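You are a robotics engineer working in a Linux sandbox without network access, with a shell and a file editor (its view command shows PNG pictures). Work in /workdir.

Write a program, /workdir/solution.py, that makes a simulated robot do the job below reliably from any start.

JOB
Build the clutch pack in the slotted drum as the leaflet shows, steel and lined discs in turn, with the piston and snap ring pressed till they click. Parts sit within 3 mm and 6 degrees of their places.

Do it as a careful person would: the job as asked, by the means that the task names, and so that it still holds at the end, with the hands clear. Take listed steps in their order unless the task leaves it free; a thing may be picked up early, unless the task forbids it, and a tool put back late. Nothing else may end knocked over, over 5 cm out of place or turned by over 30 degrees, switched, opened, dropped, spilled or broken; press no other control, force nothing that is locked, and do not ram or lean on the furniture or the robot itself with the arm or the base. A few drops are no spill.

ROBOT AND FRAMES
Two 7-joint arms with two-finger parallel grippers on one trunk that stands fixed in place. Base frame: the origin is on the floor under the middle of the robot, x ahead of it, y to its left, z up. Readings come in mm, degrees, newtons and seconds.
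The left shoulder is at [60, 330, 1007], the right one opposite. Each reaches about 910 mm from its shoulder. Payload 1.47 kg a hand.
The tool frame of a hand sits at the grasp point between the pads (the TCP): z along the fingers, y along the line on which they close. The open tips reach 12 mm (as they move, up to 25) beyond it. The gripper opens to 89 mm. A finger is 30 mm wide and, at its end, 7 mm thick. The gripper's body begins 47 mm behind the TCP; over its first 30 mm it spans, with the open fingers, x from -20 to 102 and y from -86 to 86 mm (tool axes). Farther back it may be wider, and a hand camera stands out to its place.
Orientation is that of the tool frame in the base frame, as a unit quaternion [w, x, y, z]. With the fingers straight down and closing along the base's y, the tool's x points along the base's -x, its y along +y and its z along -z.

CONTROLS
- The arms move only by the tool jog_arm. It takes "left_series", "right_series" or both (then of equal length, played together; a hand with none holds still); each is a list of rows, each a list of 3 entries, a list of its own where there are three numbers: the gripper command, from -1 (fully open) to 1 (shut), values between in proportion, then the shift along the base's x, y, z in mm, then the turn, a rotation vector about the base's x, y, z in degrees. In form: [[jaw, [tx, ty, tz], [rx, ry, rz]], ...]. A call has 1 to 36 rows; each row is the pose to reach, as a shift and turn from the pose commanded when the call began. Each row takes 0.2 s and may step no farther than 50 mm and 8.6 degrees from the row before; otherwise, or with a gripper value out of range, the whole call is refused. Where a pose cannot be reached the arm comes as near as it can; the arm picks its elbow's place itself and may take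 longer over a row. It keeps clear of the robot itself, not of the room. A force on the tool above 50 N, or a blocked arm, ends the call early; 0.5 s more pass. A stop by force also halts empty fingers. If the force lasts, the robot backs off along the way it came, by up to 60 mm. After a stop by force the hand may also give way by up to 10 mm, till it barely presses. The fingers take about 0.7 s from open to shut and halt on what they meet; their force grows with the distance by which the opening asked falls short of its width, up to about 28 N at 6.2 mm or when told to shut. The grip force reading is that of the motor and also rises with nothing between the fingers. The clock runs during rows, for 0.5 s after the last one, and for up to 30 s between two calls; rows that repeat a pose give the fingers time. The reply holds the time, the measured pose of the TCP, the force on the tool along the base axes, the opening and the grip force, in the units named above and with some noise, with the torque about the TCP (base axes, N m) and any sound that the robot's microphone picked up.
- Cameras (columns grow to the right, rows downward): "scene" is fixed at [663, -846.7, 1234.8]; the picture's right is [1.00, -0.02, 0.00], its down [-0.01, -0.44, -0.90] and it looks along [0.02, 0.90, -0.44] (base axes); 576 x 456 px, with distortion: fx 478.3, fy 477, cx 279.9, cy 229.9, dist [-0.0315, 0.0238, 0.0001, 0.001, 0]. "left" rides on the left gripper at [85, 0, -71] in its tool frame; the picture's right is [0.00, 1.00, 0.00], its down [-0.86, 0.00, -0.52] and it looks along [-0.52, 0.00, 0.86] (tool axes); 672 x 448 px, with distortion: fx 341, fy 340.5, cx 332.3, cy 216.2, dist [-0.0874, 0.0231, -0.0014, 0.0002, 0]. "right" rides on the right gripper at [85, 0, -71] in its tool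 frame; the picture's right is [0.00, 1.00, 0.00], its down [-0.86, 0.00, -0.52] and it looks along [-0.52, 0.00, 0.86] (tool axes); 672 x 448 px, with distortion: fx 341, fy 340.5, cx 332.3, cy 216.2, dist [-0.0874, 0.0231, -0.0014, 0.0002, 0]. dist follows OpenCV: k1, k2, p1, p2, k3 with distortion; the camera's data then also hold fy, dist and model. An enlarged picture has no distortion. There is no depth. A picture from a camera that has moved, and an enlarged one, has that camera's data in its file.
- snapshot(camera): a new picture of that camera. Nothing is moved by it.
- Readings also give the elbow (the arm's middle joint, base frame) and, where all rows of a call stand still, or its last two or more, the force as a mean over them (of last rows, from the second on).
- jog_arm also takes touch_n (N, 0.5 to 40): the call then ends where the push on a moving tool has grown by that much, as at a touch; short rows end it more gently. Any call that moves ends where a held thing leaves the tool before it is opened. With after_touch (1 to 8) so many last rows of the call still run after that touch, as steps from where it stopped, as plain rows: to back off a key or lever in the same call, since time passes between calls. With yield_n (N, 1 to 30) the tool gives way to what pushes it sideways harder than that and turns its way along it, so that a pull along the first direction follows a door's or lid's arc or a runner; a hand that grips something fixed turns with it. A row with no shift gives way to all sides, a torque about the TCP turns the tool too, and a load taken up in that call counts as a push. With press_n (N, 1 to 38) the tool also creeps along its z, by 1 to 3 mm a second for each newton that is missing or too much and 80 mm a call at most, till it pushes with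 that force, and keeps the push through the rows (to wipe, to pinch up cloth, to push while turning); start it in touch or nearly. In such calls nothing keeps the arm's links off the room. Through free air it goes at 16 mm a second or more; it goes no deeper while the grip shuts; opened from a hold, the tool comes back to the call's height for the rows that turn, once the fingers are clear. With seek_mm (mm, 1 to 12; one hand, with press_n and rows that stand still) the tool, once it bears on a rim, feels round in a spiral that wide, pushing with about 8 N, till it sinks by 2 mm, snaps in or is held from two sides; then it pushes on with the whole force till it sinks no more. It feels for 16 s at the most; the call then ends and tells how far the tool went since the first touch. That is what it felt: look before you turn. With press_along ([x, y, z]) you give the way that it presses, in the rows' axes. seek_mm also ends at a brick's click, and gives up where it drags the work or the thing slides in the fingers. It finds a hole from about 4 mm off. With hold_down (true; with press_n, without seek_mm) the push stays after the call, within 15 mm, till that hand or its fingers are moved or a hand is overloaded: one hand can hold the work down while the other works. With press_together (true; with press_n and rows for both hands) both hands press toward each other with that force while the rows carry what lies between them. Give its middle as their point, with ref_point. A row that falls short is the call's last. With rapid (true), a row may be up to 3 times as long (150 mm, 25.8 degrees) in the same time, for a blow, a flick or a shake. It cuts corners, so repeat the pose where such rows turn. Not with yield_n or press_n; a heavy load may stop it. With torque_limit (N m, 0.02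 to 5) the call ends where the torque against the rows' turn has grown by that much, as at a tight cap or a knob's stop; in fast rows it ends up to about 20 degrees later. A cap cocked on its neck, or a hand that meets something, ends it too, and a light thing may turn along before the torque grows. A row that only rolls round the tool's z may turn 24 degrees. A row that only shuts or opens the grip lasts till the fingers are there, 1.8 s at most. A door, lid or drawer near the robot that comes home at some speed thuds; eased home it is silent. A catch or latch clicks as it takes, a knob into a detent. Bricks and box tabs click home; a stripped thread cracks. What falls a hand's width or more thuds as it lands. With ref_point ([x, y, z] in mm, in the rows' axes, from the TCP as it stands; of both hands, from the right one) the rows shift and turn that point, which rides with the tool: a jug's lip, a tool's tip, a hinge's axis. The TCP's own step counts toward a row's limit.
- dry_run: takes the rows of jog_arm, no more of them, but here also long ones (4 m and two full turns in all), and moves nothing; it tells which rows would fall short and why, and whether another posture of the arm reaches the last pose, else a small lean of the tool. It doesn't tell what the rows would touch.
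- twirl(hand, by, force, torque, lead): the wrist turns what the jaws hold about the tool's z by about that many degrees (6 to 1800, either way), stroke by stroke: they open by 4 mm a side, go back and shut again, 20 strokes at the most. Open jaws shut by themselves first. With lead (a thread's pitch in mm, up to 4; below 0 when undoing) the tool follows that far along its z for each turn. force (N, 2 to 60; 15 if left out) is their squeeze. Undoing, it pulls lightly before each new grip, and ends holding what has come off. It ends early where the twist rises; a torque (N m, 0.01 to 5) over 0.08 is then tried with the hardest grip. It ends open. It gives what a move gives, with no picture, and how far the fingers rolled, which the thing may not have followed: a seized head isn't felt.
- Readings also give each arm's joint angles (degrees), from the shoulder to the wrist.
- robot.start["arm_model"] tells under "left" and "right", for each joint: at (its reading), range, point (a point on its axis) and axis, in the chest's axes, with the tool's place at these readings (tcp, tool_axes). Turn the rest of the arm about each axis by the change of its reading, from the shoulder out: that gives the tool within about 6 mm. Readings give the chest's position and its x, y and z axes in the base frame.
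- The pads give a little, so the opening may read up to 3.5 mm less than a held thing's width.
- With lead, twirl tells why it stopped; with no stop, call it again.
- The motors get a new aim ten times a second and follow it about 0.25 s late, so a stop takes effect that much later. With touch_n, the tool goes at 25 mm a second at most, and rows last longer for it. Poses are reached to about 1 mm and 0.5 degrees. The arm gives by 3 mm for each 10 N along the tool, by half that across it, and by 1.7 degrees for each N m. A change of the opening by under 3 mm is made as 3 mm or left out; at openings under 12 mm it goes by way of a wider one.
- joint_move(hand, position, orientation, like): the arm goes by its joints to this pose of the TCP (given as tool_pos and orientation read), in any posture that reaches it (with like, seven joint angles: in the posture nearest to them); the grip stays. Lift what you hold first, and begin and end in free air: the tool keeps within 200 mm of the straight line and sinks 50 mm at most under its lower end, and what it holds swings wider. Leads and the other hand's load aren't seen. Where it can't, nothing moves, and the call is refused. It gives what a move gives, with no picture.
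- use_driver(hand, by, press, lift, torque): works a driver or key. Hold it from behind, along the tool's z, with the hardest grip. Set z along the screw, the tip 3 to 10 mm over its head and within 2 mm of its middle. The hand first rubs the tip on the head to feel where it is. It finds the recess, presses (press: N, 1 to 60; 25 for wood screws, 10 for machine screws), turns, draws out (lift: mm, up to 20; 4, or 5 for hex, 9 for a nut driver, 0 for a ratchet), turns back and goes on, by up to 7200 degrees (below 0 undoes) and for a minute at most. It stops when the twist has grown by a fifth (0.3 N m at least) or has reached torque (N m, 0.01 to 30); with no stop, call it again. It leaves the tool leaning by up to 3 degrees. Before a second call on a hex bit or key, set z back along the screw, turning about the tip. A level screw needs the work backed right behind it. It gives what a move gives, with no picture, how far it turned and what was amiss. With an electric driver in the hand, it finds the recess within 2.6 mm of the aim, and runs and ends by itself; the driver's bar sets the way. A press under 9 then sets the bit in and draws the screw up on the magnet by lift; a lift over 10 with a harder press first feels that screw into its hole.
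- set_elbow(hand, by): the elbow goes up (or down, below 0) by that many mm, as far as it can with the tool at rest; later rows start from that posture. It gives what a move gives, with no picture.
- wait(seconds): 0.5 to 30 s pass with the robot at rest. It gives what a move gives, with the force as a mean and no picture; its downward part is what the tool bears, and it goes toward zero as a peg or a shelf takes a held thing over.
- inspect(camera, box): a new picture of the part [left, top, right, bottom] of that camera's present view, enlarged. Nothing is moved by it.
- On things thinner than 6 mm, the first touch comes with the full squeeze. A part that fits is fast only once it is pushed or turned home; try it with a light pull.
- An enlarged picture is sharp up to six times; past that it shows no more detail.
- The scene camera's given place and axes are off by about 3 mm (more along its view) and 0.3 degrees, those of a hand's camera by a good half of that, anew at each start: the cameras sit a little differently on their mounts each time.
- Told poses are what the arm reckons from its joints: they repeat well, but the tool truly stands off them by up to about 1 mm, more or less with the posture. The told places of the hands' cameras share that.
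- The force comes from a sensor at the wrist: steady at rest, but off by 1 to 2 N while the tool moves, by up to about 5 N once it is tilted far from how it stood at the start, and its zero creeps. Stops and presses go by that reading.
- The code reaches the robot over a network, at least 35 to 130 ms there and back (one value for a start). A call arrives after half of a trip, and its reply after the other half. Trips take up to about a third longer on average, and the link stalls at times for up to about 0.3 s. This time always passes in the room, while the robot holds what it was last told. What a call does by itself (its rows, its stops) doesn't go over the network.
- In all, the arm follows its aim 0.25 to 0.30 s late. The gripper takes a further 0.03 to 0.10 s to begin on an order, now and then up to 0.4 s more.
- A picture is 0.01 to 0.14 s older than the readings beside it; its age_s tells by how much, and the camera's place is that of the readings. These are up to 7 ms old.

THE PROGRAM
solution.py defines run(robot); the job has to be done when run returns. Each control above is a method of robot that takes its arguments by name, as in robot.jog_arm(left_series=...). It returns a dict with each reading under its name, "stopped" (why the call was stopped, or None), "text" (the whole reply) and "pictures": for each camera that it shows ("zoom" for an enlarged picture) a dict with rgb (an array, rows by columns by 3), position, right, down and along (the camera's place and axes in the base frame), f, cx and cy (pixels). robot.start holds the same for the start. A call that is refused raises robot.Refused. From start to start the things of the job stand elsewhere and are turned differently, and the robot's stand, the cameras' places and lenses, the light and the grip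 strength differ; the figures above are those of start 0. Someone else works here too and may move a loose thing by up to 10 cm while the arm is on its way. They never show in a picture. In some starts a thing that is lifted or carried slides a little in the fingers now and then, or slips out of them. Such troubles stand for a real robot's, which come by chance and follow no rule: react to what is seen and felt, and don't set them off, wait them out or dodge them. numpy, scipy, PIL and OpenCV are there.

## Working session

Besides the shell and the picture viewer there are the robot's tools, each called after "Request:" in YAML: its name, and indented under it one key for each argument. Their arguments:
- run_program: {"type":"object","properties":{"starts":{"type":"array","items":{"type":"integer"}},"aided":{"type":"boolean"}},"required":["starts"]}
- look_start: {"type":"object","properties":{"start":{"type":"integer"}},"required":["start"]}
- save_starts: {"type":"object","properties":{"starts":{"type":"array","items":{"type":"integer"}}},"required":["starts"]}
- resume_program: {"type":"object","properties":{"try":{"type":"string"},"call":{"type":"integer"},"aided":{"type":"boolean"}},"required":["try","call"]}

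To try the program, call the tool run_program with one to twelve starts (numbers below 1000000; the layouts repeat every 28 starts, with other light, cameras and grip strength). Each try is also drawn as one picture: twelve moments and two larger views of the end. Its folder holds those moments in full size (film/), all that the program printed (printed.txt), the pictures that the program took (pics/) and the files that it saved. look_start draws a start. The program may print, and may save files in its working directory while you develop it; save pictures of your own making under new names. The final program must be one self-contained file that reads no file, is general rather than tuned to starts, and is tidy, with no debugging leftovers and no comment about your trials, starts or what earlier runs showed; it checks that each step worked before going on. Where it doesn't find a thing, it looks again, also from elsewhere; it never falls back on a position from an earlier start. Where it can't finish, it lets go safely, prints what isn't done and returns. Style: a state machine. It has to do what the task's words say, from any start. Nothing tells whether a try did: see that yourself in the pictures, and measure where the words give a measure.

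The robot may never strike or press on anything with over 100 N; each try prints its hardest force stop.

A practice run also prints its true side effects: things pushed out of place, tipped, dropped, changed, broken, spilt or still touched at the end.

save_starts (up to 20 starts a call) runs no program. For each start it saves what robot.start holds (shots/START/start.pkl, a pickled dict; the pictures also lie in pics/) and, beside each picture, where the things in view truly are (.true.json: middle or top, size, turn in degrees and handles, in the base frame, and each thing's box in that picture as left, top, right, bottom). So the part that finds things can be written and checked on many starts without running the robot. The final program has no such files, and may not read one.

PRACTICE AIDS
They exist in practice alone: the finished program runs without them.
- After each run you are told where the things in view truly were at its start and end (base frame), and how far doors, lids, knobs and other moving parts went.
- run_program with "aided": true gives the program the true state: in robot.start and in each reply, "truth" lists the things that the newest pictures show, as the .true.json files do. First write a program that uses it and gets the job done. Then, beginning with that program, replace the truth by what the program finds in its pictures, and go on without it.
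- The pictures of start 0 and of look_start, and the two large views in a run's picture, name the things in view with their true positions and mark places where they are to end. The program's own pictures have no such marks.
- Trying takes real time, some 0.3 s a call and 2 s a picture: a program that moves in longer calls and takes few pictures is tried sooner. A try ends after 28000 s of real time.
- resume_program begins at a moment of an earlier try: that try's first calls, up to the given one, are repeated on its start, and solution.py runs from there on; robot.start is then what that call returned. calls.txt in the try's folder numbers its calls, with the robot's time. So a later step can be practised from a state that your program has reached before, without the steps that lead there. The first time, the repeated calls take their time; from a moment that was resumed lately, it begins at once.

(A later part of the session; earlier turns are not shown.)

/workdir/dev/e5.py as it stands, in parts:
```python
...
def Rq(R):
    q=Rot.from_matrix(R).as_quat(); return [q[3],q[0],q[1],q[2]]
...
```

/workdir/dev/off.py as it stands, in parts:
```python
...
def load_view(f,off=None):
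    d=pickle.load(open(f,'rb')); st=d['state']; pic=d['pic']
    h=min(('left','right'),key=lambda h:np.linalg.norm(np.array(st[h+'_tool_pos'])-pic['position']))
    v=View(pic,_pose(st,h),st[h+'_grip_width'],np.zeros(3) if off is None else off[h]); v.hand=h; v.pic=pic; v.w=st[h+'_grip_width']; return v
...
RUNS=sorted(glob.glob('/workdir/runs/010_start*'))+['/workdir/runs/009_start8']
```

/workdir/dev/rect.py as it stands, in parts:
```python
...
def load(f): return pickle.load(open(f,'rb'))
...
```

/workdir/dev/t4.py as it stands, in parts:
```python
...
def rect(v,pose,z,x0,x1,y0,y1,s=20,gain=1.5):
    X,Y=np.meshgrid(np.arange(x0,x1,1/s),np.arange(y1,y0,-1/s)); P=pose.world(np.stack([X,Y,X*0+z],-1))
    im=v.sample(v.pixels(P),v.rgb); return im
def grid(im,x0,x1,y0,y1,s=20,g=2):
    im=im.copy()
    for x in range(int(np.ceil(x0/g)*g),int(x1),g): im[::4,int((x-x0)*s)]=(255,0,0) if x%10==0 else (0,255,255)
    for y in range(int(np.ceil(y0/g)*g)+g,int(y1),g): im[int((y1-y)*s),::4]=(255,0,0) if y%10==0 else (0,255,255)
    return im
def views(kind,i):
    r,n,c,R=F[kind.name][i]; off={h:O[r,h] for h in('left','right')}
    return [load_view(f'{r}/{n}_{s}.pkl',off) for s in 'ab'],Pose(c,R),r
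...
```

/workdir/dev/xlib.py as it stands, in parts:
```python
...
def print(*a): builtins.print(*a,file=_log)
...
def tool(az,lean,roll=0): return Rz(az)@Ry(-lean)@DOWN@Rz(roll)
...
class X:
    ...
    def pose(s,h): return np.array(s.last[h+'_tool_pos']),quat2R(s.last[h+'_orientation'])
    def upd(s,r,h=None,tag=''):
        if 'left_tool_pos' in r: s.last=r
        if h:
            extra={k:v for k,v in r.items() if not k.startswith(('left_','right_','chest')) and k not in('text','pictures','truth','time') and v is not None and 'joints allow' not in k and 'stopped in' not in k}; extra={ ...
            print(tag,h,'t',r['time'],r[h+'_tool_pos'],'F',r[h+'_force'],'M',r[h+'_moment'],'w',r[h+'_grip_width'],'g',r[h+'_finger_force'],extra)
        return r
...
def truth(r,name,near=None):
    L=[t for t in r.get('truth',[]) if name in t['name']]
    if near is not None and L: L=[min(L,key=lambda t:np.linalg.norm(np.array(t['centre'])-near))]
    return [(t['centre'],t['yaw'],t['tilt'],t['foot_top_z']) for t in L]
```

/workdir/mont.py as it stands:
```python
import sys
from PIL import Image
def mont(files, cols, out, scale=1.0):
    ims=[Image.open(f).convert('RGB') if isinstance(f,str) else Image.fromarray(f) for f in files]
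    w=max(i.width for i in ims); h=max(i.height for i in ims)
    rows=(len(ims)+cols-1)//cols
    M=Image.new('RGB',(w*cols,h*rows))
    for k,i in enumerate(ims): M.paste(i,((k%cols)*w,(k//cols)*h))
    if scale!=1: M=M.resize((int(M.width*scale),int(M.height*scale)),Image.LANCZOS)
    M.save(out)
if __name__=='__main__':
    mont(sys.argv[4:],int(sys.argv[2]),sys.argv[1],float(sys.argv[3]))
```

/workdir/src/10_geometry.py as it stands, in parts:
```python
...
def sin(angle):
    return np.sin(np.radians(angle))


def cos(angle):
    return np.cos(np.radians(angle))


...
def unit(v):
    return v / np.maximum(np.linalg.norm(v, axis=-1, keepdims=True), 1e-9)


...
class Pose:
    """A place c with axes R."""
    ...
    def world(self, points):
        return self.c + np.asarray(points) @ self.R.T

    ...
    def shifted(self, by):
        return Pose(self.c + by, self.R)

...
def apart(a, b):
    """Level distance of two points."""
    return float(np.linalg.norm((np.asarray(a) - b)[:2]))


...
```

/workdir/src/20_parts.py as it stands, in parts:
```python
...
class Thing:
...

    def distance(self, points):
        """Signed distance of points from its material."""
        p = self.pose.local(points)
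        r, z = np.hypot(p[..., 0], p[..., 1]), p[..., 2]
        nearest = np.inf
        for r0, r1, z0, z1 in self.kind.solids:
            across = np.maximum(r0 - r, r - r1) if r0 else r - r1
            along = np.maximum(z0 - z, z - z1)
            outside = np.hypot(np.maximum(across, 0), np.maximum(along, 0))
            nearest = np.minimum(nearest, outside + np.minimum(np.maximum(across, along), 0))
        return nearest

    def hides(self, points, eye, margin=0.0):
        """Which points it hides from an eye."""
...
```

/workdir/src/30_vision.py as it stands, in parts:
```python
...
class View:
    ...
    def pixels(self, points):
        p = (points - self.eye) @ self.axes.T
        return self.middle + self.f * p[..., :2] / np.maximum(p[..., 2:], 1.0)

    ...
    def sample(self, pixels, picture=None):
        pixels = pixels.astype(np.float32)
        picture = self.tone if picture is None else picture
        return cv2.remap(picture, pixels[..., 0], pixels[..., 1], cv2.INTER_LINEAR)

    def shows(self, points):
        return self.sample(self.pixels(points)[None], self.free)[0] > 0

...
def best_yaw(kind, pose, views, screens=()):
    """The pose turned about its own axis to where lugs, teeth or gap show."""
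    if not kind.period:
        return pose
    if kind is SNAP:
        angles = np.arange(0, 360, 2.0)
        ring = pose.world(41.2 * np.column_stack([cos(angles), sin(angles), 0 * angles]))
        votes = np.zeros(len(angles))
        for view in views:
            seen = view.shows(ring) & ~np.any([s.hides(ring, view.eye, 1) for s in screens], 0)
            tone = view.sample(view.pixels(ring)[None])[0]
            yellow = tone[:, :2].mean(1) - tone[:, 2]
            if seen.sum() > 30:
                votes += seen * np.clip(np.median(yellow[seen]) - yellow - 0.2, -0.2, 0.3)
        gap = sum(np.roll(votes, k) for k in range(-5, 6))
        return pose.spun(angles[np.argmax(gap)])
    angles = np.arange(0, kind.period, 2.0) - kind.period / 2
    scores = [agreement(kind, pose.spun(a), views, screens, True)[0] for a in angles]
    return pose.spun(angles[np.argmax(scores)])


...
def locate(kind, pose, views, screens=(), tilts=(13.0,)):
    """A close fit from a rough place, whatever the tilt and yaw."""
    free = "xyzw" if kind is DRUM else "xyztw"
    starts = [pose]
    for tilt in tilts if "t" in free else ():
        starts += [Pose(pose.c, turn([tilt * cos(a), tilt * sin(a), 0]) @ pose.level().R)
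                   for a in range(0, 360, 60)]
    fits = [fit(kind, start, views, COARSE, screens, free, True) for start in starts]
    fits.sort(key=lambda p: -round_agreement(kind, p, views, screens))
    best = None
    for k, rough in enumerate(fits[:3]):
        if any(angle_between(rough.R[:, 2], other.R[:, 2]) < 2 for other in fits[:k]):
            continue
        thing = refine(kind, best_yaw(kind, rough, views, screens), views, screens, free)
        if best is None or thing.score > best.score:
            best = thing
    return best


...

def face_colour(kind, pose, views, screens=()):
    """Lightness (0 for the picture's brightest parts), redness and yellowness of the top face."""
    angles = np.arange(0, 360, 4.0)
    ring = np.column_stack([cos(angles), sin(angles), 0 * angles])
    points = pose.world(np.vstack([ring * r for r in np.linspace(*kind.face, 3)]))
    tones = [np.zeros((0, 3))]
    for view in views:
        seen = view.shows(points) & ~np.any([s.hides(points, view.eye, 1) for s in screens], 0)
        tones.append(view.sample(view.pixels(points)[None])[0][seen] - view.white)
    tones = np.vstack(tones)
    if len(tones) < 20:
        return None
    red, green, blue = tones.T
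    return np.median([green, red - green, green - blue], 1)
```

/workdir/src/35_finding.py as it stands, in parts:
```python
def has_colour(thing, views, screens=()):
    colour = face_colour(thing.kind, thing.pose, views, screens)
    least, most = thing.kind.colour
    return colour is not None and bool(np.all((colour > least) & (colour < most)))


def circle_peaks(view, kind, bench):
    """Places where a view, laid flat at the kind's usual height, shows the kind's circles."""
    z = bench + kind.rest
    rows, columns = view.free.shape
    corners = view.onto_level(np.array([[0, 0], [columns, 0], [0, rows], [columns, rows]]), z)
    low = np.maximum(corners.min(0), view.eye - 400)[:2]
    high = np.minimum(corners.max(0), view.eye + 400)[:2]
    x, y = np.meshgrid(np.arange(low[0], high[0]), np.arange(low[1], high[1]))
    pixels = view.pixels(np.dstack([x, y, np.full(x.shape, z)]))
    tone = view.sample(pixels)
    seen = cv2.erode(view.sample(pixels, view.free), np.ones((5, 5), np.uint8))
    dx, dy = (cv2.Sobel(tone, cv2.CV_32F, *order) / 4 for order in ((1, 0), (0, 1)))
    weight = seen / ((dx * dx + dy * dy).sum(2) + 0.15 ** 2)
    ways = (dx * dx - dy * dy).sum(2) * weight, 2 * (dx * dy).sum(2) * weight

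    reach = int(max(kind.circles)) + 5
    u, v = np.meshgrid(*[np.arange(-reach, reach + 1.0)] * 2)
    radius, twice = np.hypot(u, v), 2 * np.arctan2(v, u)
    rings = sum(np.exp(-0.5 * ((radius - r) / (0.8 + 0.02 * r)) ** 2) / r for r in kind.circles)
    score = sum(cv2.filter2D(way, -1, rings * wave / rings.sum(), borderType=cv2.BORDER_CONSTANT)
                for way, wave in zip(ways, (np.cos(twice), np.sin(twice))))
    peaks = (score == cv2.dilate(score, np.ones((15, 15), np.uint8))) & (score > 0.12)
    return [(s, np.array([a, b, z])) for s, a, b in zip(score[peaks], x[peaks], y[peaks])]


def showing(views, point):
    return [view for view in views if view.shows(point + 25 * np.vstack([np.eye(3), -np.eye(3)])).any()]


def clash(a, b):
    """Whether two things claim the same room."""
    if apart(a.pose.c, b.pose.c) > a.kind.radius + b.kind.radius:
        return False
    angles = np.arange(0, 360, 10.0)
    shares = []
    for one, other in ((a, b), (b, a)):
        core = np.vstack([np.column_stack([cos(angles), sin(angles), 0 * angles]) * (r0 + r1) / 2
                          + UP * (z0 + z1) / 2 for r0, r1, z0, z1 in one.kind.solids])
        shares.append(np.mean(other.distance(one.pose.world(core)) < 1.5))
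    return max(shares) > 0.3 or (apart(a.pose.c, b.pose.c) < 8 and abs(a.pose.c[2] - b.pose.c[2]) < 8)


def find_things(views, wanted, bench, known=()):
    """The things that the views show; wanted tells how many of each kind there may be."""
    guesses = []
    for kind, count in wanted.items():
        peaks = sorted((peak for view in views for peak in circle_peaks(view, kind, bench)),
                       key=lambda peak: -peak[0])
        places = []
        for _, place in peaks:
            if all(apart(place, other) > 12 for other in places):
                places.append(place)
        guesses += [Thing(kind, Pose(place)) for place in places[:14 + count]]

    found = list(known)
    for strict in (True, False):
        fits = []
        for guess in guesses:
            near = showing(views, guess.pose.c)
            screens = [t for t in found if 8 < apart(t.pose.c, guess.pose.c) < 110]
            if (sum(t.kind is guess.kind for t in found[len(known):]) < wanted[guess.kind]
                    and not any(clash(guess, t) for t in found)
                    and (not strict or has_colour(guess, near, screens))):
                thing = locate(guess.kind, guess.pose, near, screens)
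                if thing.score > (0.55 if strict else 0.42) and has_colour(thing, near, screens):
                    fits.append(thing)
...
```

View /workdir/tmp/a.png

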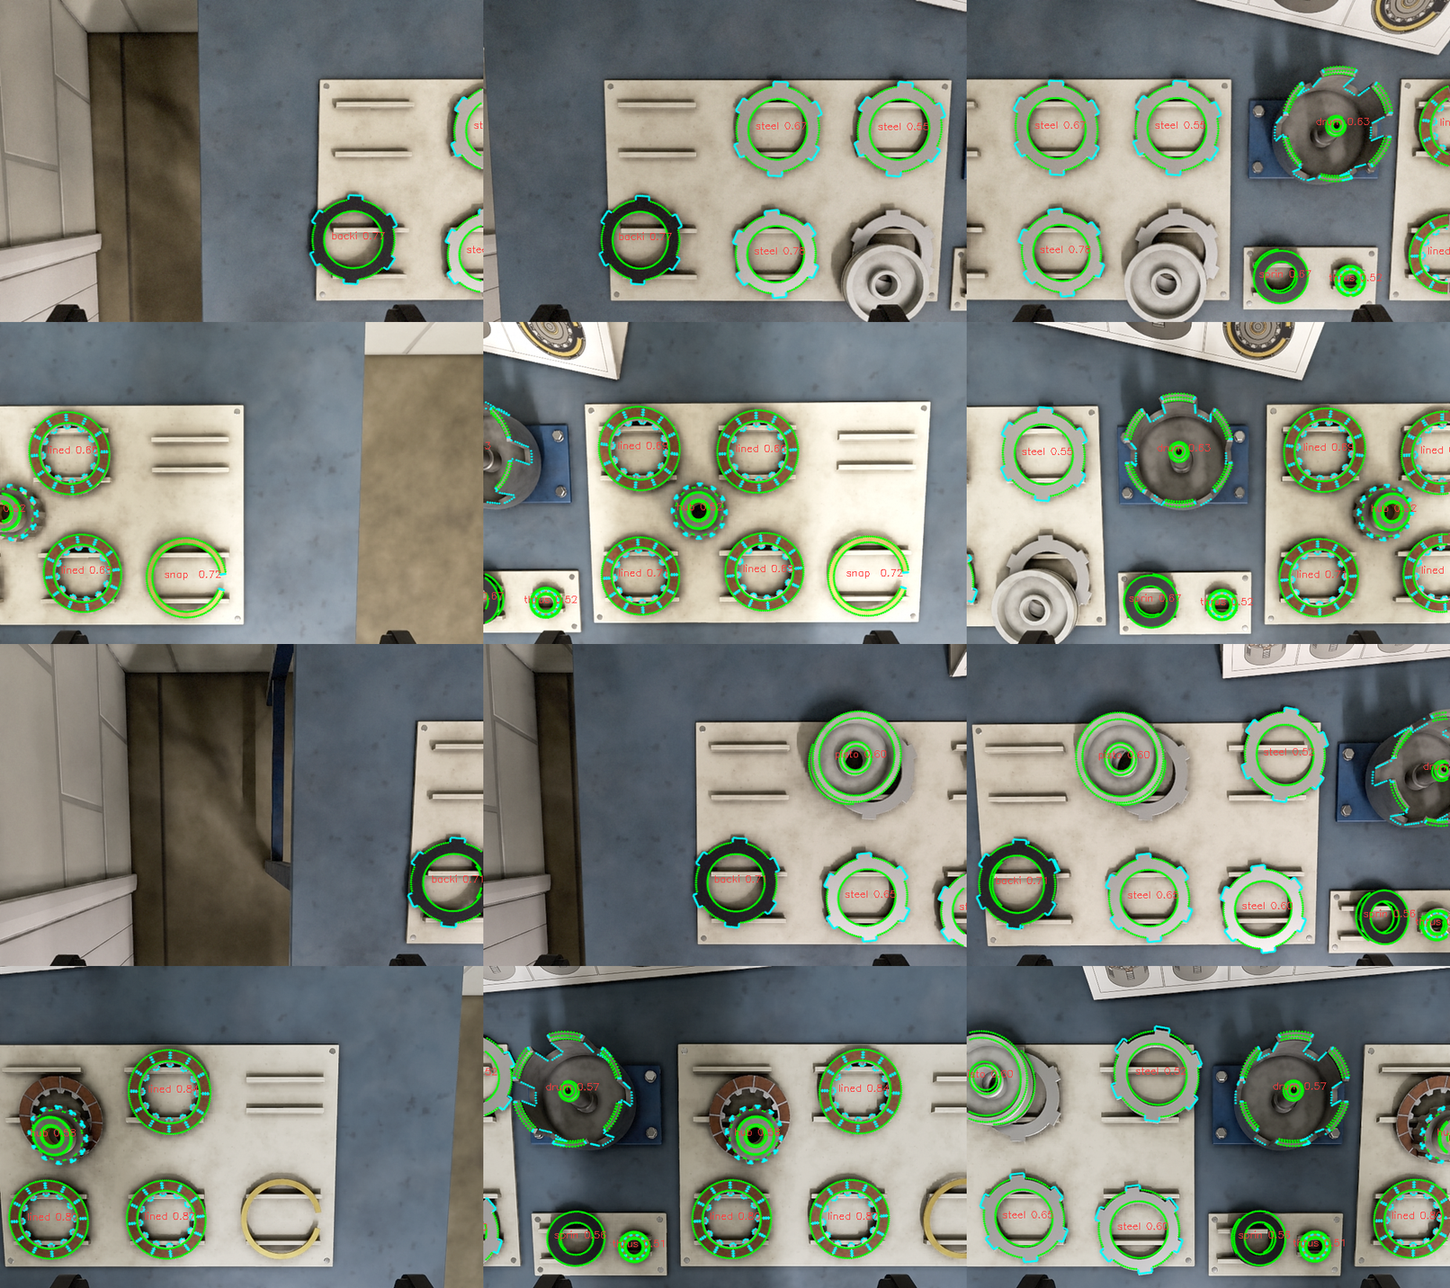

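```bash
cd /workdir && cat > dev/t9.py <<'EOF'
exec(open('/workdir/dev/off.py').read())
O=pickle.load(open('tmp/offs.pkl','rb'))
def go(r,kind,c,scr=()):
    off={h:O[r,h] for h in('left','right')}
    vs=[load_view(f,off) for f in sorted(glob.glob(r+'/sv_*.pkl'))]
    peaks=sorted((p for v in vs for p in circle_peaks(v,kind,750)),key=lambda p:-p[0])
    places=[]
    for s,p in peaks:
        if all(apart(p,o)>12 for _,o in places): places.append((s,p))
    print(r,kind.name,len(places),np.array([s for s,p in places[:20]]))
    S=[locate(k,Pose(cc),showing(vs,np.array(cc,float))) for k,cc in scr]
    for i,(s,p) in enumerate(places):
        if apart(p,c)<14:
            near=showing(vs,p); t=locate(kind,Pose(p),near,S)
            print('  ',i,round(s,2),p,t.pose.c,round(t.pose.tilt),round(t.score,2),face_colour(kind,Pose(p),near,S),face_colour(kind,t.pose,near,S),[clash(t,x) for x in S],[clash(Thing(kind,Pose(p)),x) for x in S])
go('runs/009_start8',SNAP,[620,-557,0])
go('runs/009_start8',LINED,[729,-319,0],[(HUB,[704,-322,797])])
go('runs/010_start7',PISTON,[588,112,0])
go('runs/010_start12',LINED,[619,-199,0])
print([t for t in pickle.load(open('runs/009_start8/truth.pkl','rb')) if 'hub' in t['name']])
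EOF
python3 dev/t9.py
```

```text
Traceback (most recent call last):
  File "/workdir/dev/t9.py", line 16, in <module>
    go('runs/009_start8',SNAP,[620,-557,0])
    ~~^^^^^^^^^^^^^^^^^^^^^^^^^^^^^^^^^^^^^
  File "/workdir/dev/t9.py", line 4, in go
    off={h:O[r,h] for h in('left','right')}
           ~^^^^^
KeyError: ('runs/009_start8', 'left')
```

```bash
cd /workdir && sed -i "s#go('runs#go('/workdir/runs#" dev/t9.py && python3 dev/t9.py
```

```text
/workdir/runs/009_start8 snap ring 100 [0.57 0.57 0.49 0.47 0.41 0.39 0.39 0.38 0.37 0.36 0.36 0.36 0.35 0.34 0.34 0.34 0.33 0.32 0.31 0.3 ]
   0 0.57 [ 628.67 -555.34  764.  ] [ 628.24 -556.14  756.32] 2 0.52 [-0.66  0.08  0.19] [-0.73  0.08  0.17] [] []
/workdir/runs/009_start8 lined disc 107 [0.6  0.58 0.55 0.55 0.5  0.48 0.48 0.48 0.45 0.45 0.44 0.4  0.39 0.38 0.37 0.37 0.36 0.36 0.36 0.35]
   8 0.45 [ 730.28 -318.82  764.  ] [ 729.65 -318.79  763.15] 9 0.82 [-1.48  0.45  0.31] [-1.49  0.45  0.31] [np.True_] [np.True_]
   37 0.23 [ 733.28 -330.82  764.  ] [ 735.14 -330.89  758.26] 21 0.3 [-1.14  0.08  0.16] [-1.05  0.07  0.16] [False] [np.True_]
   38 0.23 [ 734.67 -306.34  764.  ] [ 734.9  -307.16  764.44] 11 0.31 [-1.12  0.08  0.16] [-1.22  0.08  0.17] [False] [np.True_]
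/workdir/runs/010_start7 piston 83 [0.59 0.54 0.41 0.36 0.35 0.35 0.35 0.35 0.34 0.33 0.33 0.33 0.32 0.32 0.32 0.32 0.32 0.31 0.31 0.29]
   0 0.59 [596.87 113.09 780.  ] [595.05 113.86 776.65] 10 0.36 [-0.8   0.06  0.12] [-0.8   0.06  0.12] [] []
/workdir/runs/010_start12 lined disc 77 [0.59 0.58 0.57 0.56 0.54 0.46 0.46 0.45 0.42 0.41 0.41 0.41 0.41 0.4  0.4  0.38 0.38 0.38 0.37 0.37]
   19 0.37 [ 617.94 -202.14  764.  ] [ 620.83 -197.83  773.94] 19 0.57 [-1.13  0.15  0.08] [-1.2   0.29  0.12] [] []
[{'name': 'splined hub', 'centre': [710.0, -323.0, 777.0], 'size': [59.0, 59.0, 33.0], 'yaw': 9.0, 'tilt': 9, 'foot_top_z': [755.0, 799.0]}]
```

```bash
cd /workdir && python3 - <<'EOF'
s=open('src/35_finding.py').read()
def rep(a,b):
    global s
    assert a in s,a
    s=s.replace(a,b)
rep('''def has_colour(thing, views, screens=()):
    colour = face_colour(thing.kind, thing.pose, views, screens)
    least, most = thing.kind.colour
    return colour is not None and bool(np.all((colour > least) & (colour < most)))
''','''def coloured_like(kind, tones):
    """Which tones (0 for a picture's brightest parts) have the colour of the kind's top face."""
    red, green, blue = np.moveaxis(tones, -1, 0)
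    colours = np.stack([green, red - green, green - blue], -1)
    return np.all((colours > kind.colour[0]) & (colours < kind.colour[1]), -1)


def colour_share(thing, views, screens=()):
    """Share of the top face, as far as it is in view, that has the right colour."""
    points = thing.pose.world(np.vstack([ring(r, 90) for r in np.linspace(*thing.kind.face, 3)]))
    right = [np.zeros(10, bool)]
    for view in views:
        seen = view.shows(points) & ~np.any([s.hides(points, view.eye, 1) for s in screens], 0)
        tones = view.sample(view.pixels(points)[None])[0][seen]
        right.append(coloured_like(thing.kind, tones - view.white))
    return float(np.mean(np.concatenate(right)))
''')
rep('''    peaks = (score ==''','''    face = np.abs(radius - np.mean(kind.face)) < np.ptp(kind.face) / 2 + 0.5
    right = np.float32(seen * coloured_like(kind, tone - view.white))
    score *= np.sqrt(np.abs(cv2.filter2D(right, -1, face / face.sum())))
    peaks = (score ==''')
rep("(score > 0.12)","(score > 0.1)")
old=s[s.index('def showing'):]
rep(old,'''def showing(views, point):
    around_it = point + ring(25, 6)
    return [view for view in views if view.shows(around_it).any()]


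def clash(a, b):
    """Whether two things claim the same room."""
    if apart(a.pose.c, b.pose.c) < 9 and abs(a.pose.c[2] - b.pose.c[2]) < 9:
        return True
    return any(np.mean(other.distance(one.core()) < -0.5) > 0.25 for one, other in ((a, b), (b, a)))


def find_things(views, wanted, bench, known=()):
    """The things besides the known ones that the views show, as many of a kind as wanted."""
    guesses = []
    for kind, count in wanted.items():
        peaks = [peak for view in views for peak in circle_peaks(view, kind, bench)]
        places = []
        for _, place in sorted(peaks, key=lambda peak: -peak[0]):
            if all(apart(place, other) > 10 for other in places):
                places.append(place)
        guesses += [Thing(kind, Pose(place)) for place in places[:7 + 2 * count]]

    found = []

    def has_room(thing):
        return (sum(t.kind is thing.kind for t in found) < wanted[thing.kind]
                and not any(clash(thing, other) for other in [*known, *found]))

    for least_score in (0.6, 0.42):
        fits = []
        for guess in filter(has_room, guesses):
            near = showing(views, guess.pose.c)
            screens = [t for t in [*known, *found] if apart(t.pose.c, guess.pose.c) < 110]
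            thing = locate(guess.kind, guess.pose, near, screens)
            if thing.score > least_score and colour_share(thing, near, screens) > 0.5:
                fits.append(thing)
        for thing in sorted(fits, key=lambda t: -t.score - 0.1 * len(t.kind.solids)):
            if has_room(thing):
                found.append(thing)
    return found


''')
open('src/35_finding.py','w').write(s)
s=open('src/30_vision.py').read()
s=s[:s.index('def face_colour')]
rep('''    starts = [pose]
''','''    ray = unit(np.mean([unit(view.eye - pose.c) for view in views], 0))
    starts = [pose.shifted(ray * depth) for depth in (0, -7, 7)]
''')
rep('''        ring = pose.world(41.2 * np.column_stack([cos(angles), sin(angles), 0 * angles]))''','''        points = pose.world(ring(41.2, len(angles)))''')
rep("view.shows(ring) & ~np.any([s.hides(ring, view.eye, 1)","view.shows(points) & ~np.any([s.hides(points, view.eye, 1)")
rep("view.pixels(ring)[None]","view.pixels(points)[None]")
open('src/30_vision.py','w').write(s)
s=open('src/10_geometry.py').read()
s+='''def ring(radius, count, z=0.0):
    angles = np.arange(count) * 360 / count
    return np.column_stack([radius * cos(angles), radius * sin(angles), np.full(count, z)])


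'''
open('src/10_geometry.py','w').write(s)
s=open('src/20_parts.py').read()
rep('''    def distance(self, points):''','''    def core(self):
        """Points along the middle of its material."""
        return self.pose.world(np.vstack([ring((r0 + r1) / 2, 36, (z0 + z1) / 2)
                                          for r0, r1, z0, z1 in self.kind.solids]))

    def distance(self, points):''')
open('src/20_parts.py','w').write(s)
EOF
python3 dev/t8.py | sed 's/ | thrus[^|]*//; s/ | sprin[^|]*//' &
cat > dev/t10.py <<'EOF'
exec(open('/workdir/dev/off.py').read())
O=pickle.load(open('tmp/offs.pkl','rb'))
s=1.5; X,Y=np.meshgrid(np.arange(80,-200,-1/s),np.arange(490,-490,-1/s),indexing='ij'); L=[]
for r in RUNS:
    T=pickle.load(open(r+'/truth.pkl','rb')); dy=[t for t in T if 'race' in t['name']][0]['centre'][1]+42; dy=round(dy/50)*50; print(dy,end=' ')
    off={h:O[r,h] for h in('left','right')}; best=np.full(X.shape,1e9); im=np.zeros(X.shape+(3,),np.float32)
    P=np.dstack([X+745,Y+dy,X*0+762])
    for f in glob.glob(r+'/sv_*.pkl'):
        v=load_view(f,off); px=v.pixels(P); d=np.abs(P[...,1]-v.eye[1])+1e6*(v.sample(px,v.free)==0); m=d<best; best[m]=d[m]; im[m]=(np.exp(v.sample(px)-v.white)*230)[m]
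    L.append(im)
L=np.array(L); a=np.clip(np.percentile(L,75,axis=0),0,255).astype(np.uint8)
for x in range(-200,80,20): a[int((80-x)*s)-1,::6]=(255,0,0) if x%100==0 else (0,160,255)
for y in range(-480,490,20): a[::6,int((490-y)*s)-1]=(255,0,0) if y%100==0 else (0,160,255)
cv2.imwrite('tmp/a.png',a[...,::-1])
EOF
python3 dev/t10.py; wait
```

```text
50 -50 -50 -50 -50 -50 -50 -50 0 -50 -50 -50 -150 _start1 | 14 | 25.1s | pisto e[-0.  1. -3.] tilt 2/14 sc 0.49| MISS lugged steel disc [619.0, 330.0, 770.0] 14
start10 | 15 | 23.1s | pisto e[-0. -0. -3.] tilt 5/17 sc 0.44 | hub e[0. 0. 1.] tilt 1/0 sc 0.51
start11 | 15 | 22.8s | pisto e[ 2.  0. -0.] tilt 1/0 sc 0.54 | hub e[ 1. -1.  2.] tilt 1/0 sc 0.54 | steel e[ 1. -0. -1.] tilt 1/0 sc 0.50| steel e[ 1. -1. -1.] tilt 2/0 sc 0.45
start12 | 15 | 21.6s | hub e[ 2.  1. -2.] tilt 19/19 sc 0.50 | steel e[ 2.  0. -1.] tilt 1/0 sc 0.51
start13 | 14 | 19.7s| MISS lugged steel disc [755.0, 230.0, 763.0] 0
_start2 | 15 | 23.6s | drum e[ 1.  1. -0.] tilt 0/0 sc 0.51 | steel e[-1. -0.  2.] tilt 0/0 sc 0.54
_start3 | 15 | 17.3s
_start4 | 14 | 18.4s| MISS lugged steel disc [620.0, 228.0, 763.0] 0
_start5 | 15 | 19.2s | steel e[ 2.  2. -2.] tilt 2/0 sc 0.64 | snap  e[ 1.  2. -4.] tilt 10/19 sc 0.51
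_start6 | 14 | 17.6s| MISS lugged steel disc [622.0, 227.0, 763.0] 0
_start7 | 14 | 19.2s | hub e[-0.  1.  1.] tilt 1/0 sc 0.52| MISS lugged steel disc [620.0, 100.0, 763.0] 0
_start9 | 15 | 14.8s
_start8 | 14 | 19.2s | steel e[2. 0. 0.] tilt 7/7 sc 0.52| MISS lugged steel disc [754.0, 130.0, 763.0] 0
```

View /workdir/tmp/a.png

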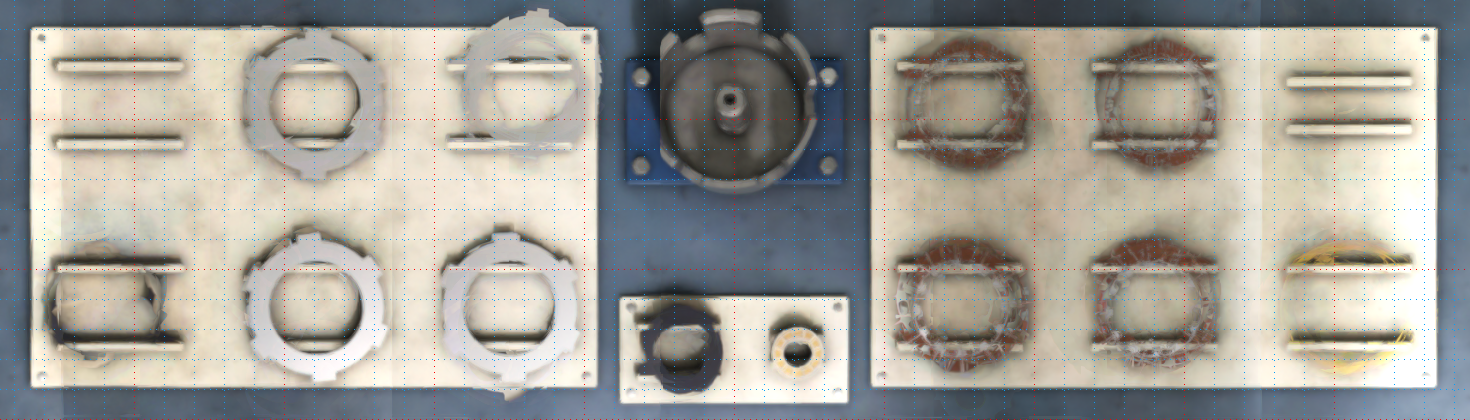

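```bash
cd /workdir && cat > dev/t11.py <<'EOF'
__name__='x'
exec(open('/workdir/dev/t4.py').read())
DY=dict(zip(RUNS,[50,-50,-50,-50,-50,-50,-50,-50,0,-50,-50,-50,-150]))
ims=[]
for kind,i,c,hw in((SPRING,1,(-155,38),40),(RACE,1,(-155,-42),40),(RACE,4,(-155,-42),40),(SPRING,5,(-155,38),40),(SNAP,2,(-125,-410),48),(BACKING,2,(-125,410),48),(HUB,0,(10,-410),60),(SNAP,5,(-125,-410),48)):
    vs,p,r=views(kind,i); s=200/hw
    im=rect(vs[0],Pose([745+c[0],DY[r]+c[1],762]),0,-hw,hw,-hw,hw,s); ims.append(grid(im,-hw,hw,-hw,hw,s,5))
mont(ims,4,'tmp/a.png')
EOF
python3 dev/t11.py; cat dev/e4.py | head -60
```

```text
def run(robot):
    x=X(robot)
    h='left'; turn_out(x,h)
    C=np.array([620,330,764.])
    R=tool(0,0,180)
    x.go(h,tip_pose(C+[0,0,30],R,40),R,w=25)
    x.go(h,tip_pose(C-[0,0,4.5],R,44),R,w=30,hold=2,step=15)
    for w in (36,40,44,48,54,60,70):
        x.grip(h,w)
        x.zoom(h,C+[0,0,0],36,f'in{w}')
        x.zoom('scene',C+[0,0,5],50,f'sd{w}')
        if w>=40:
            r=x.rel(h,(0,0,10),n=2,hold=3,tag='lift')
            r=x.r.snapshot(camera='left'); print(truth(r,'steel',C))
            r=x.rel(h,(0,0,-10),n=2,hold=3,tag='down')
            for k in range(3):
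                r=x.rel(h,(0,0,-1.3),n=2,hold=3,tag='push')
            r=x.rel(h,(0,0,13.9),n=2,hold=3,tag='lift')
            r=x.r.snapshot(camera='left'); print(truth(r,'steel',C))
            r=x.rel(h,(0,0,-10),n=2,hold=3,tag='down')
            x.grip(h,30)
            x.go(h,tip_pose(C-[0,0,4.5],R,44),R,w=30,hold=2,step=15)
```

View /workdir/tmp/a.png

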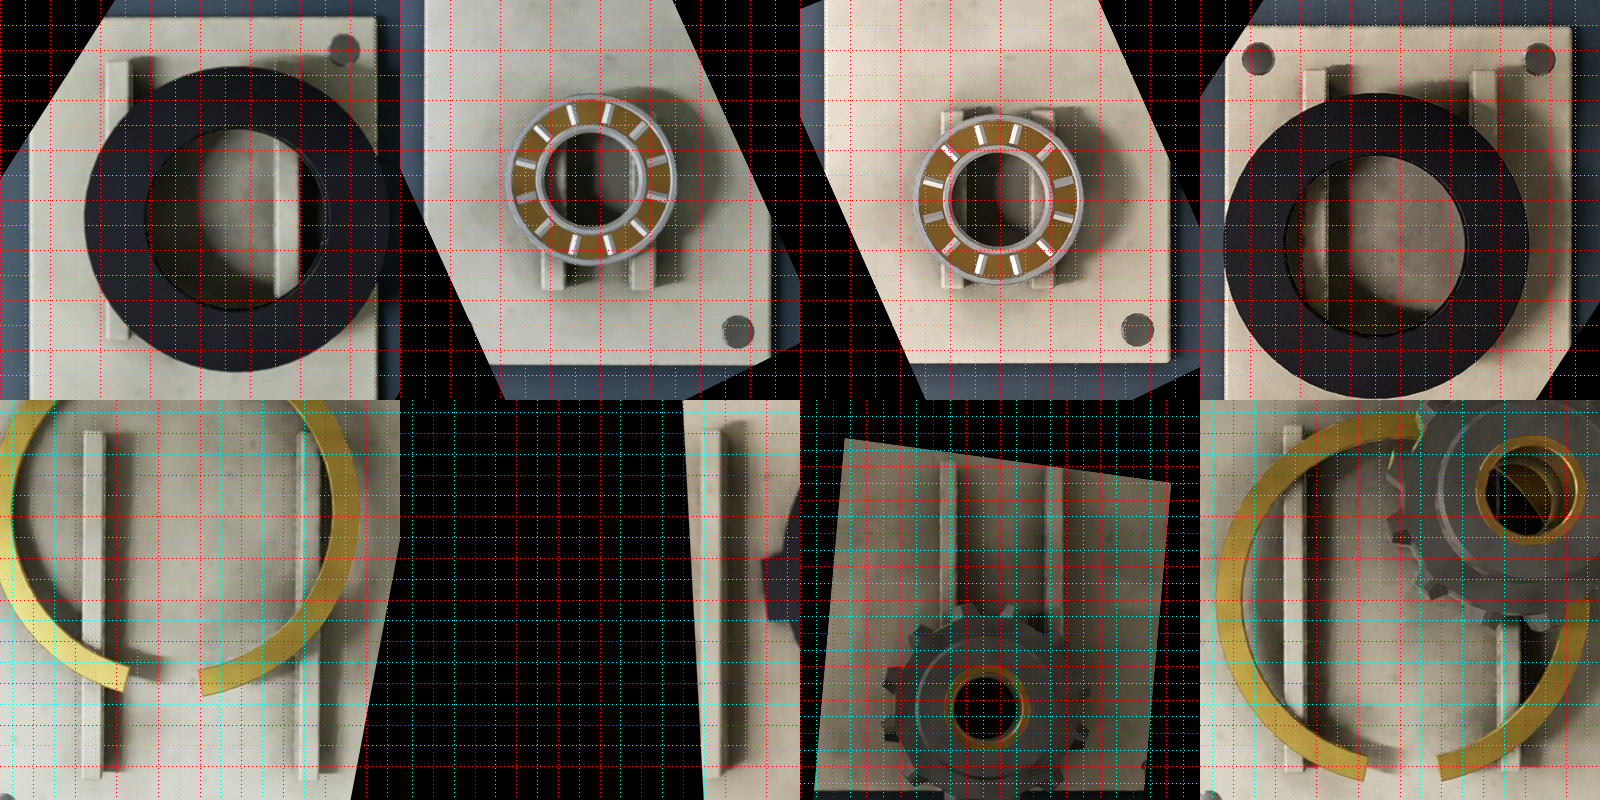

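```bash
cd /workdir && python3 - <<'EOF'
import pickle,glob,numpy as np
R=sorted(glob.glob('/workdir/runs/010_start*'))+['/workdir/runs/009_start8']
for r in R:
    T=pickle.load(open(r+'/truth.pkl','rb')); dy=[t for t in T if 'race' in t['name']][0]['centre'][1]+42; dy=round(dy/50)*50
    f=lambda t:f"{t['name'].split()[-1][:4]}({t['centre'][0]:.0f},{t['centre'][1]-dy:.0f},{t['centre'][2]:.0f}) t{t['tilt']} y{t['yaw']:.0f}"
    print(r[-7:],dy,*[f(t)+(str(t['size']) if 'leaf' in t['name'] and r==R[0] else '') for t in T if any(k in t['name'] for k in('leaf','piston','hub','snap','spring'))])
EOF
cat runs/010_start1/printed.txt | tail -20; grep -n "lean" dev/e3.py | head -20; sed -n 1,40p dev/e3.py
```

```text
_start1 50 pack(590,38,766) t0 y-90 hub(750,-443,778) t0 y28 pist(576,278,770) t14 y151 ring(617,-372,760) t7 y-91 leaf(1002,-126,883) t0 y-87[420.0, 193.0, 265.0]
start10 -50 pack(597,34,766) t0 y-93 hub(688,-293,770) t0 y-36 pist(786,365,772) t17 y91 ring(628,-426,762) t9 y-90
start11 -50 pack(593,32,766) t0 y-88 hub(808,-345,770) t0 y118 pist(719,221,773) t0 y169 ring(612,-387,762) t9 y-92
start12 -50 pack(593,22,766) t0 y-94 hub(571,-163,775) t19 y-83 pist(590,296,773) t0 y-65 ring(673,-394,760) t7 y-85 leaf(994,-67,883) t0 y-88
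start13 -50 pack(590,38,766) t0 y-90 hub(759,-507,766) t0 y89 pist(754,295,773) t0 y-164 ring(624,-416,763) t0 y-88
_start2 -50 pack(585,30,766) t0 y-93 hub(646,-388,781) t0 y179 pist(733,354,772) t2 y-41 ring(620,-410,763) t0 y-90 leaf(989,1,883) t0 y-85
_start3 -50 pack(583,38,766) t0 y-91 hub(691,-375,770) t0 y-113 pist(708,435,769) t7 y135 ring(617,-394,763) t10 y-89 leaf(955,44,883) t0 y-84
_start4 -50 pack(590,38,766) t0 y-90 hub(628,-142,781) t2 y-172 pist(651,305,773) t0 y13 ring(612,-409,763) t0 y-89 leaf(978,-52,883) t0 y-87
_start5 0 pack(590,36,766) t0 y-94 hub(625,-471,775) t19 y-111 pist(630,271,773) t0 y-159 ring(622,-423,773) t19 y-90 leaf(1006,-61,883) t0 y-105
_start6 -50 pack(590,38,766) t0 y-90 hub(746,-397,778) t0 y-140 pist(627,327,772) t12 y149 ring(619,-417,763) t0 y-84 leaf(996,44,883) t0 y-98
_start7 -50 pack(595,36,766) t0 y-87 hub(691,-217,770) t0 y134 pist(588,162,773) t0 y26 ring(620,-404,763) t0 y-97 leaf(972,56,883) t0 y-102
_start9 -50 pack(590,29,766) t0 y-90 hub(760,-409,778) t0 y18 pist(857,332,762) t4 y-160 ring(622,-408,763) t0 y-93 leaf(946,-113,883) t0 y-89
_start8 -150 pack(598,21,765) t14 y-91 hub(710,-173,777) t9 y9 pist(766,303,773) t0 y91 ring(620,-407,763) t0 y-92 leaf(968,-4,883) t0 y-85
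26:    for lean in (15,30):
27:        R=tool(0,lean,180)
28:        d=10-15*np.sin(np.radians(lean))
31:        x.go(h,tip_pose(P,R,40),R,w=25,step=10,touch_n=4,tag=f'lean {lean}')
34:        x.zoom(h,C+[0,0,40],60,f'held{lean}'); x.zoom('scene',C+[0,0,50],70,f'heldside{lean}')
import time
def run(robot):
    t0=time.time()
    x=X(robot)
    h='left'; turn_out(x,h)
    C=np.array([620,330,764.])
    R=tool(0,0,180)
    x.go(h,tip_pose(C+[0,0,30],R,40),R,w=25)
    x.go(h,tip_pose(C+[0,0,5],R,40),R)
    r=x.rel(h,(0,0,-20),n=10,touch_n=3,tag='touch tray')
    for d in (2,4,6,8,9.5):
        x.go(h,tip_pose(C-[0,0,d],R,40),R,w=25,hold=2,tag=f'd={d}')
        r=x.grip(h,50)
        r=x.grip(h,25)
    x.go(h,tip_pose(C-[0,0,4],R,40),R,w=25,hold=2)
    r=x.grip(h,50)
    r=x.rel(h,(0,0,40),n=4,hold=3,tag='lift')
    print(r['text'])
    x.zoom(h,C+[0,0,40],60,'held'); x.zoom('scene',C+[0,0,50],70,'heldside')
    r=x.r.snapshot(camera='left'); print(truth(r,'steel',C))
    r=x.rel(h,(40,0,0),n=1);r=x.rel(h,(-40,0,0),n=1)
    r=x.r.snapshot(camera='left'); print(truth(r,'steel',C))
    r=x.rel(h,(0,0,-45),n=9,touch_n=5,tag='down')
    x.grip(h,25)
    x.rel(h,(0,0,30),n=2)
    for lean in (15,30):
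        R=tool(0,lean,180)
        d=10-15*np.sin(np.radians(lean))
        P=C-[0,0,d]
        x.go(h,tip_pose(P+[0,0,30],R,40),R,w=25)
        x.go(h,tip_pose(P,R,40),R,w=25,step=10,touch_n=4,tag=f'lean {lean}')
        r=x.grip(h,50)
        r=x.rel(h,(0,0,40),n=4,hold=3,tag='lift')
        x.zoom(h,C+[0,0,40],60,f'held{lean}'); x.zoom('scene',C+[0,0,50],70,f'heldside{lean}')
        r=x.r.snapshot(camera='left'); print(truth(r,'steel',C))
        r=x.rel(h,(0,0,-45),n=9,touch_n=5,tag='down')
        x.grip(h,25)
        x.rel(h,(0,0,30),n=2)
    print(time.time()-t0)
```

```bash
cd /workdir && cat > dev/e6.py <<'EOF'
def run(robot):
    x=X(robot); h='left'
    R=tool(-25,18,180); P=np.array([740,50,900.])
    x.upd(robot.joint_move(hand=h,position=P.tolist(),orientation=Rq(R),like=[0,0,0,100,0,70,0]))
    x.upd(robot.joint_move(hand='right',position=[450,-400,1050],orientation=Rq(tool(0,15,180)),like=[0,0,0,100,0,70,0]))
    cum=np.zeros(3)
    def step(d,n=1,hold=0,**kw):
        nonlocal cum
        d=np.array(d,float); rows=[[-1,(d*(i+1)/n).tolist(),[0,0,0]] for i in range(n)]; rows+=[rows[-1]]*hold
        r=x.upd(robot.jog_arm(left_series=rows,**kw)); cum+=d; p,Rm=x.pose(h)
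        print(d,n,hold,kw,'err',(p-P-cum).round(1),Rot.from_matrix(Rm@R.T).as_rotvec(degrees=True).round(2),r['left_force'],r['time'])
    for k in range(3): step([0,0,0])
    step([0,0,0],hold=4)
    for d in ([.5,0,0],[.5,0,0],[-.5,0,0],[0,.5,0],[0,.5,0],[0,0,-.5],[0,0,-.5],[0,0,.3]): step(d)
    for k in range(3): step([0,0,-20],4); step([0,0,20],4)
    step([0,0,-20],4,4); step([0,0,20],4,4)
    for k in range(2): step([0,0,-20],4,touch_n=4); step([0,0,20],4,touch_n=4)
    step([-100,100,0],8); step([100,-100,0],8)
    r=robot.wait(seconds=1); print(r['text'])
    print({k:(v if not hasattr(v,'shape') or v.size<9 else v.shape) for k,v in robot.start['pictures']['left'].items()}, list(robot.start['pictures']))
    print([j for j in robot.start['arm_model']['left']['range']])
EOF
sh dev/mk.sh e6.py; cat dev/mk.sh
```

```text
#!/bin/bash
cat /workdir/dev/xlib.py /workdir/dev/$1 > /workdir/solution.py
```

Request:
run_program:
  starts: [0]
  aided: true

```text
start 0: the program crashed; ended at 0 s after 0 calls; force stops 0; side effects: none; picture: runs/011_start0/film.png
truly, at the start (base frame, mm): return spring pack middle [591.0, 77.0, 766.0], turned -91.0 degrees; needle thrust race middle [590.0, 8.0, 764.0], turned -90.0 degrees; lugged steel disc middle [606.0, 198.0, 763.0], turned -65.0 degrees; lined disc middle [643.0, -90.0, 763.0], turned -87.0 degrees; lugged steel disc middle [765.0, 189.0, 763.0], turned -65.0 degrees; lined disc middle [759.0, -98.0, 763.0], turned -100.0 degrees; lugged steel disc middle [620.0, 330.0, 763.0], turned -54.0 degrees; lined disc middle [644.0, -202.0, 760.0], turned -85.0 degrees; lugged steel disc middle [755.0, 330.0, 763.0], turned -62.0 degrees; lined disc middle [755.0, -230.0, 763.0], turned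 -92.0 degrees; thick backing disc middle [598.0, 470.0, 764.0], turned -57.0 degrees; splined hub middle [677.0, -329.0, 776.0], turned 40.0 degrees; apply piston middle [713.0, 430.0, 769.0], turned -125.0 degrees; snap ring middle [620.0, -360.0, 767.0], turned -89.0 degrees
truly, at the end (base frame, mm): return spring pack middle [591.0, 77.0, 766.0], turned -91.0 degrees; needle thrust race middle [590.0, 8.0, 764.0], turned -90.0 degrees; lugged steel disc middle [606.0, 198.0, 763.0], turned -65.0 degrees; lined disc middle [643.0, -90.0, 763.0], turned -87.0 degrees; lugged steel disc middle [765.0, 189.0, 763.0], turned -65.0 degrees; lined disc middle [759.0, -98.0, 763.0], turned -100.0 degrees; lugged steel disc middle [620.0, 330.0, 763.0], turned -54.0 degrees; lined disc middle [644.0, -202.0, 760.0], turned -85.0 degrees; lugged steel disc middle [755.0, 330.0, 763.0], turned -62.0 degrees; lined disc middle [755.0, -230.0, 763.0], turned -92.0 degrees; thick backing disc middle [598.0, 470.0, 764.0], turned -57.0 degrees; splined hub middle [677.0, -329.0, 776.0], turned 40.0 degrees; apply piston middle [713.0, 430.0, 769.0], turned -125.0 degrees; snap ring middle [620.0, -360.0, 767.0], turned -89.0 degrees
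Traceback (most recent call last):
  File "solution.py", line 93, in run
    x.upd(robot.joint_move(hand=h,position=P.tolist(),orientation=Rq(R),like=[0,0,0,100,0,70,0]))
                                                                  ^^
NameError: name 'Rq' is not defined. Did you mean: 'R'?
```

```bash
cd /workdir && cat >> dev/xlib.py <<'EOF'
def Rq(R):
    q=Rot.from_matrix(R).as_quat(); return [q[3],q[0],q[1],q[2]]
EOF
sh dev/mk.sh e6.py
```

```text
(no output)
```

Request:
run_program:
  starts: [0]
  aided: true

```text
start 0: the program ran to its end; ended at 43 s after 29 calls; force stops 0; side effects: none; picture: runs/012_start0/film.png
truly, at the start (base frame, mm): return spring pack middle [591.0, 77.0, 766.0], turned -91.0 degrees; needle thrust race middle [590.0, 8.0, 764.0], turned -90.0 degrees; lugged steel disc middle [606.0, 198.0, 763.0], turned -65.0 degrees; lined disc middle [643.0, -90.0, 763.0], turned -87.0 degrees; lugged steel disc middle [765.0, 189.0, 763.0], turned -65.0 degrees; lined disc middle [759.0, -98.0, 763.0], turned -100.0 degrees; lugged steel disc middle [620.0, 330.0, 763.0], turned -54.0 degrees; lined disc middle [644.0, -202.0, 760.0], turned -85.0 degrees; lugged steel disc middle [755.0, 330.0, 763.0], turned -62.0 degrees; lined disc middle [755.0, -230.0, 763.0], turned -92.0 degrees; thick backing disc middle [598.0, 470.0, 764.0], turned -57.0 degrees; splined hub middle [677.0, -329.0, 776.0], turned 40.0 degrees; apply piston middle [713.0, 430.0, 769.0], turned -125.0 degrees; snap ring middle [620.0, -360.0, 767.0], turned -89.0 degrees
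truly, at the end (base frame, mm): return spring pack middle [591.0, 77.0, 766.0], turned -91.0 degrees; needle thrust race middle [590.0, 8.0, 764.0], turned -90.0 degrees; lugged steel disc middle [606.0, 198.0, 763.0], turned -65.0 degrees; lined disc middle [643.0, -90.0, 763.0], turned -87.0 degrees; lugged steel disc middle [765.0, 189.0, 763.0], turned -65.0 degrees; lined disc middle [759.0, -98.0, 763.0], turned -100.0 degrees; lugged steel disc middle [620.0, 330.0, 763.0], turned -54.0 degrees; lined disc middle [644.0, -202.0, 760.0], turned -85.0 degrees; lugged steel disc middle [755.0, 330.0, 763.0], turned -62.0 degrees; lined disc middle [755.0, -230.0, 763.0], turned -92.0 degrees; thick backing disc middle [598.0, 470.0, 764.0], turned -57.0 degrees; splined hub middle [677.0, -329.0, 776.0], turned 40.0 degrees; apply piston middle [713.0, 430.0, 769.0], turned -125.0 degrees; snap ring middle [620.0, -360.0, 767.0], turned -89.0 degrees; slotted drum middle [745.0, 50.0, 791.0], turned -90.0 degrees; leaflet middle [1007.0, -40.0, 883.0], turned -74.0 degrees
```

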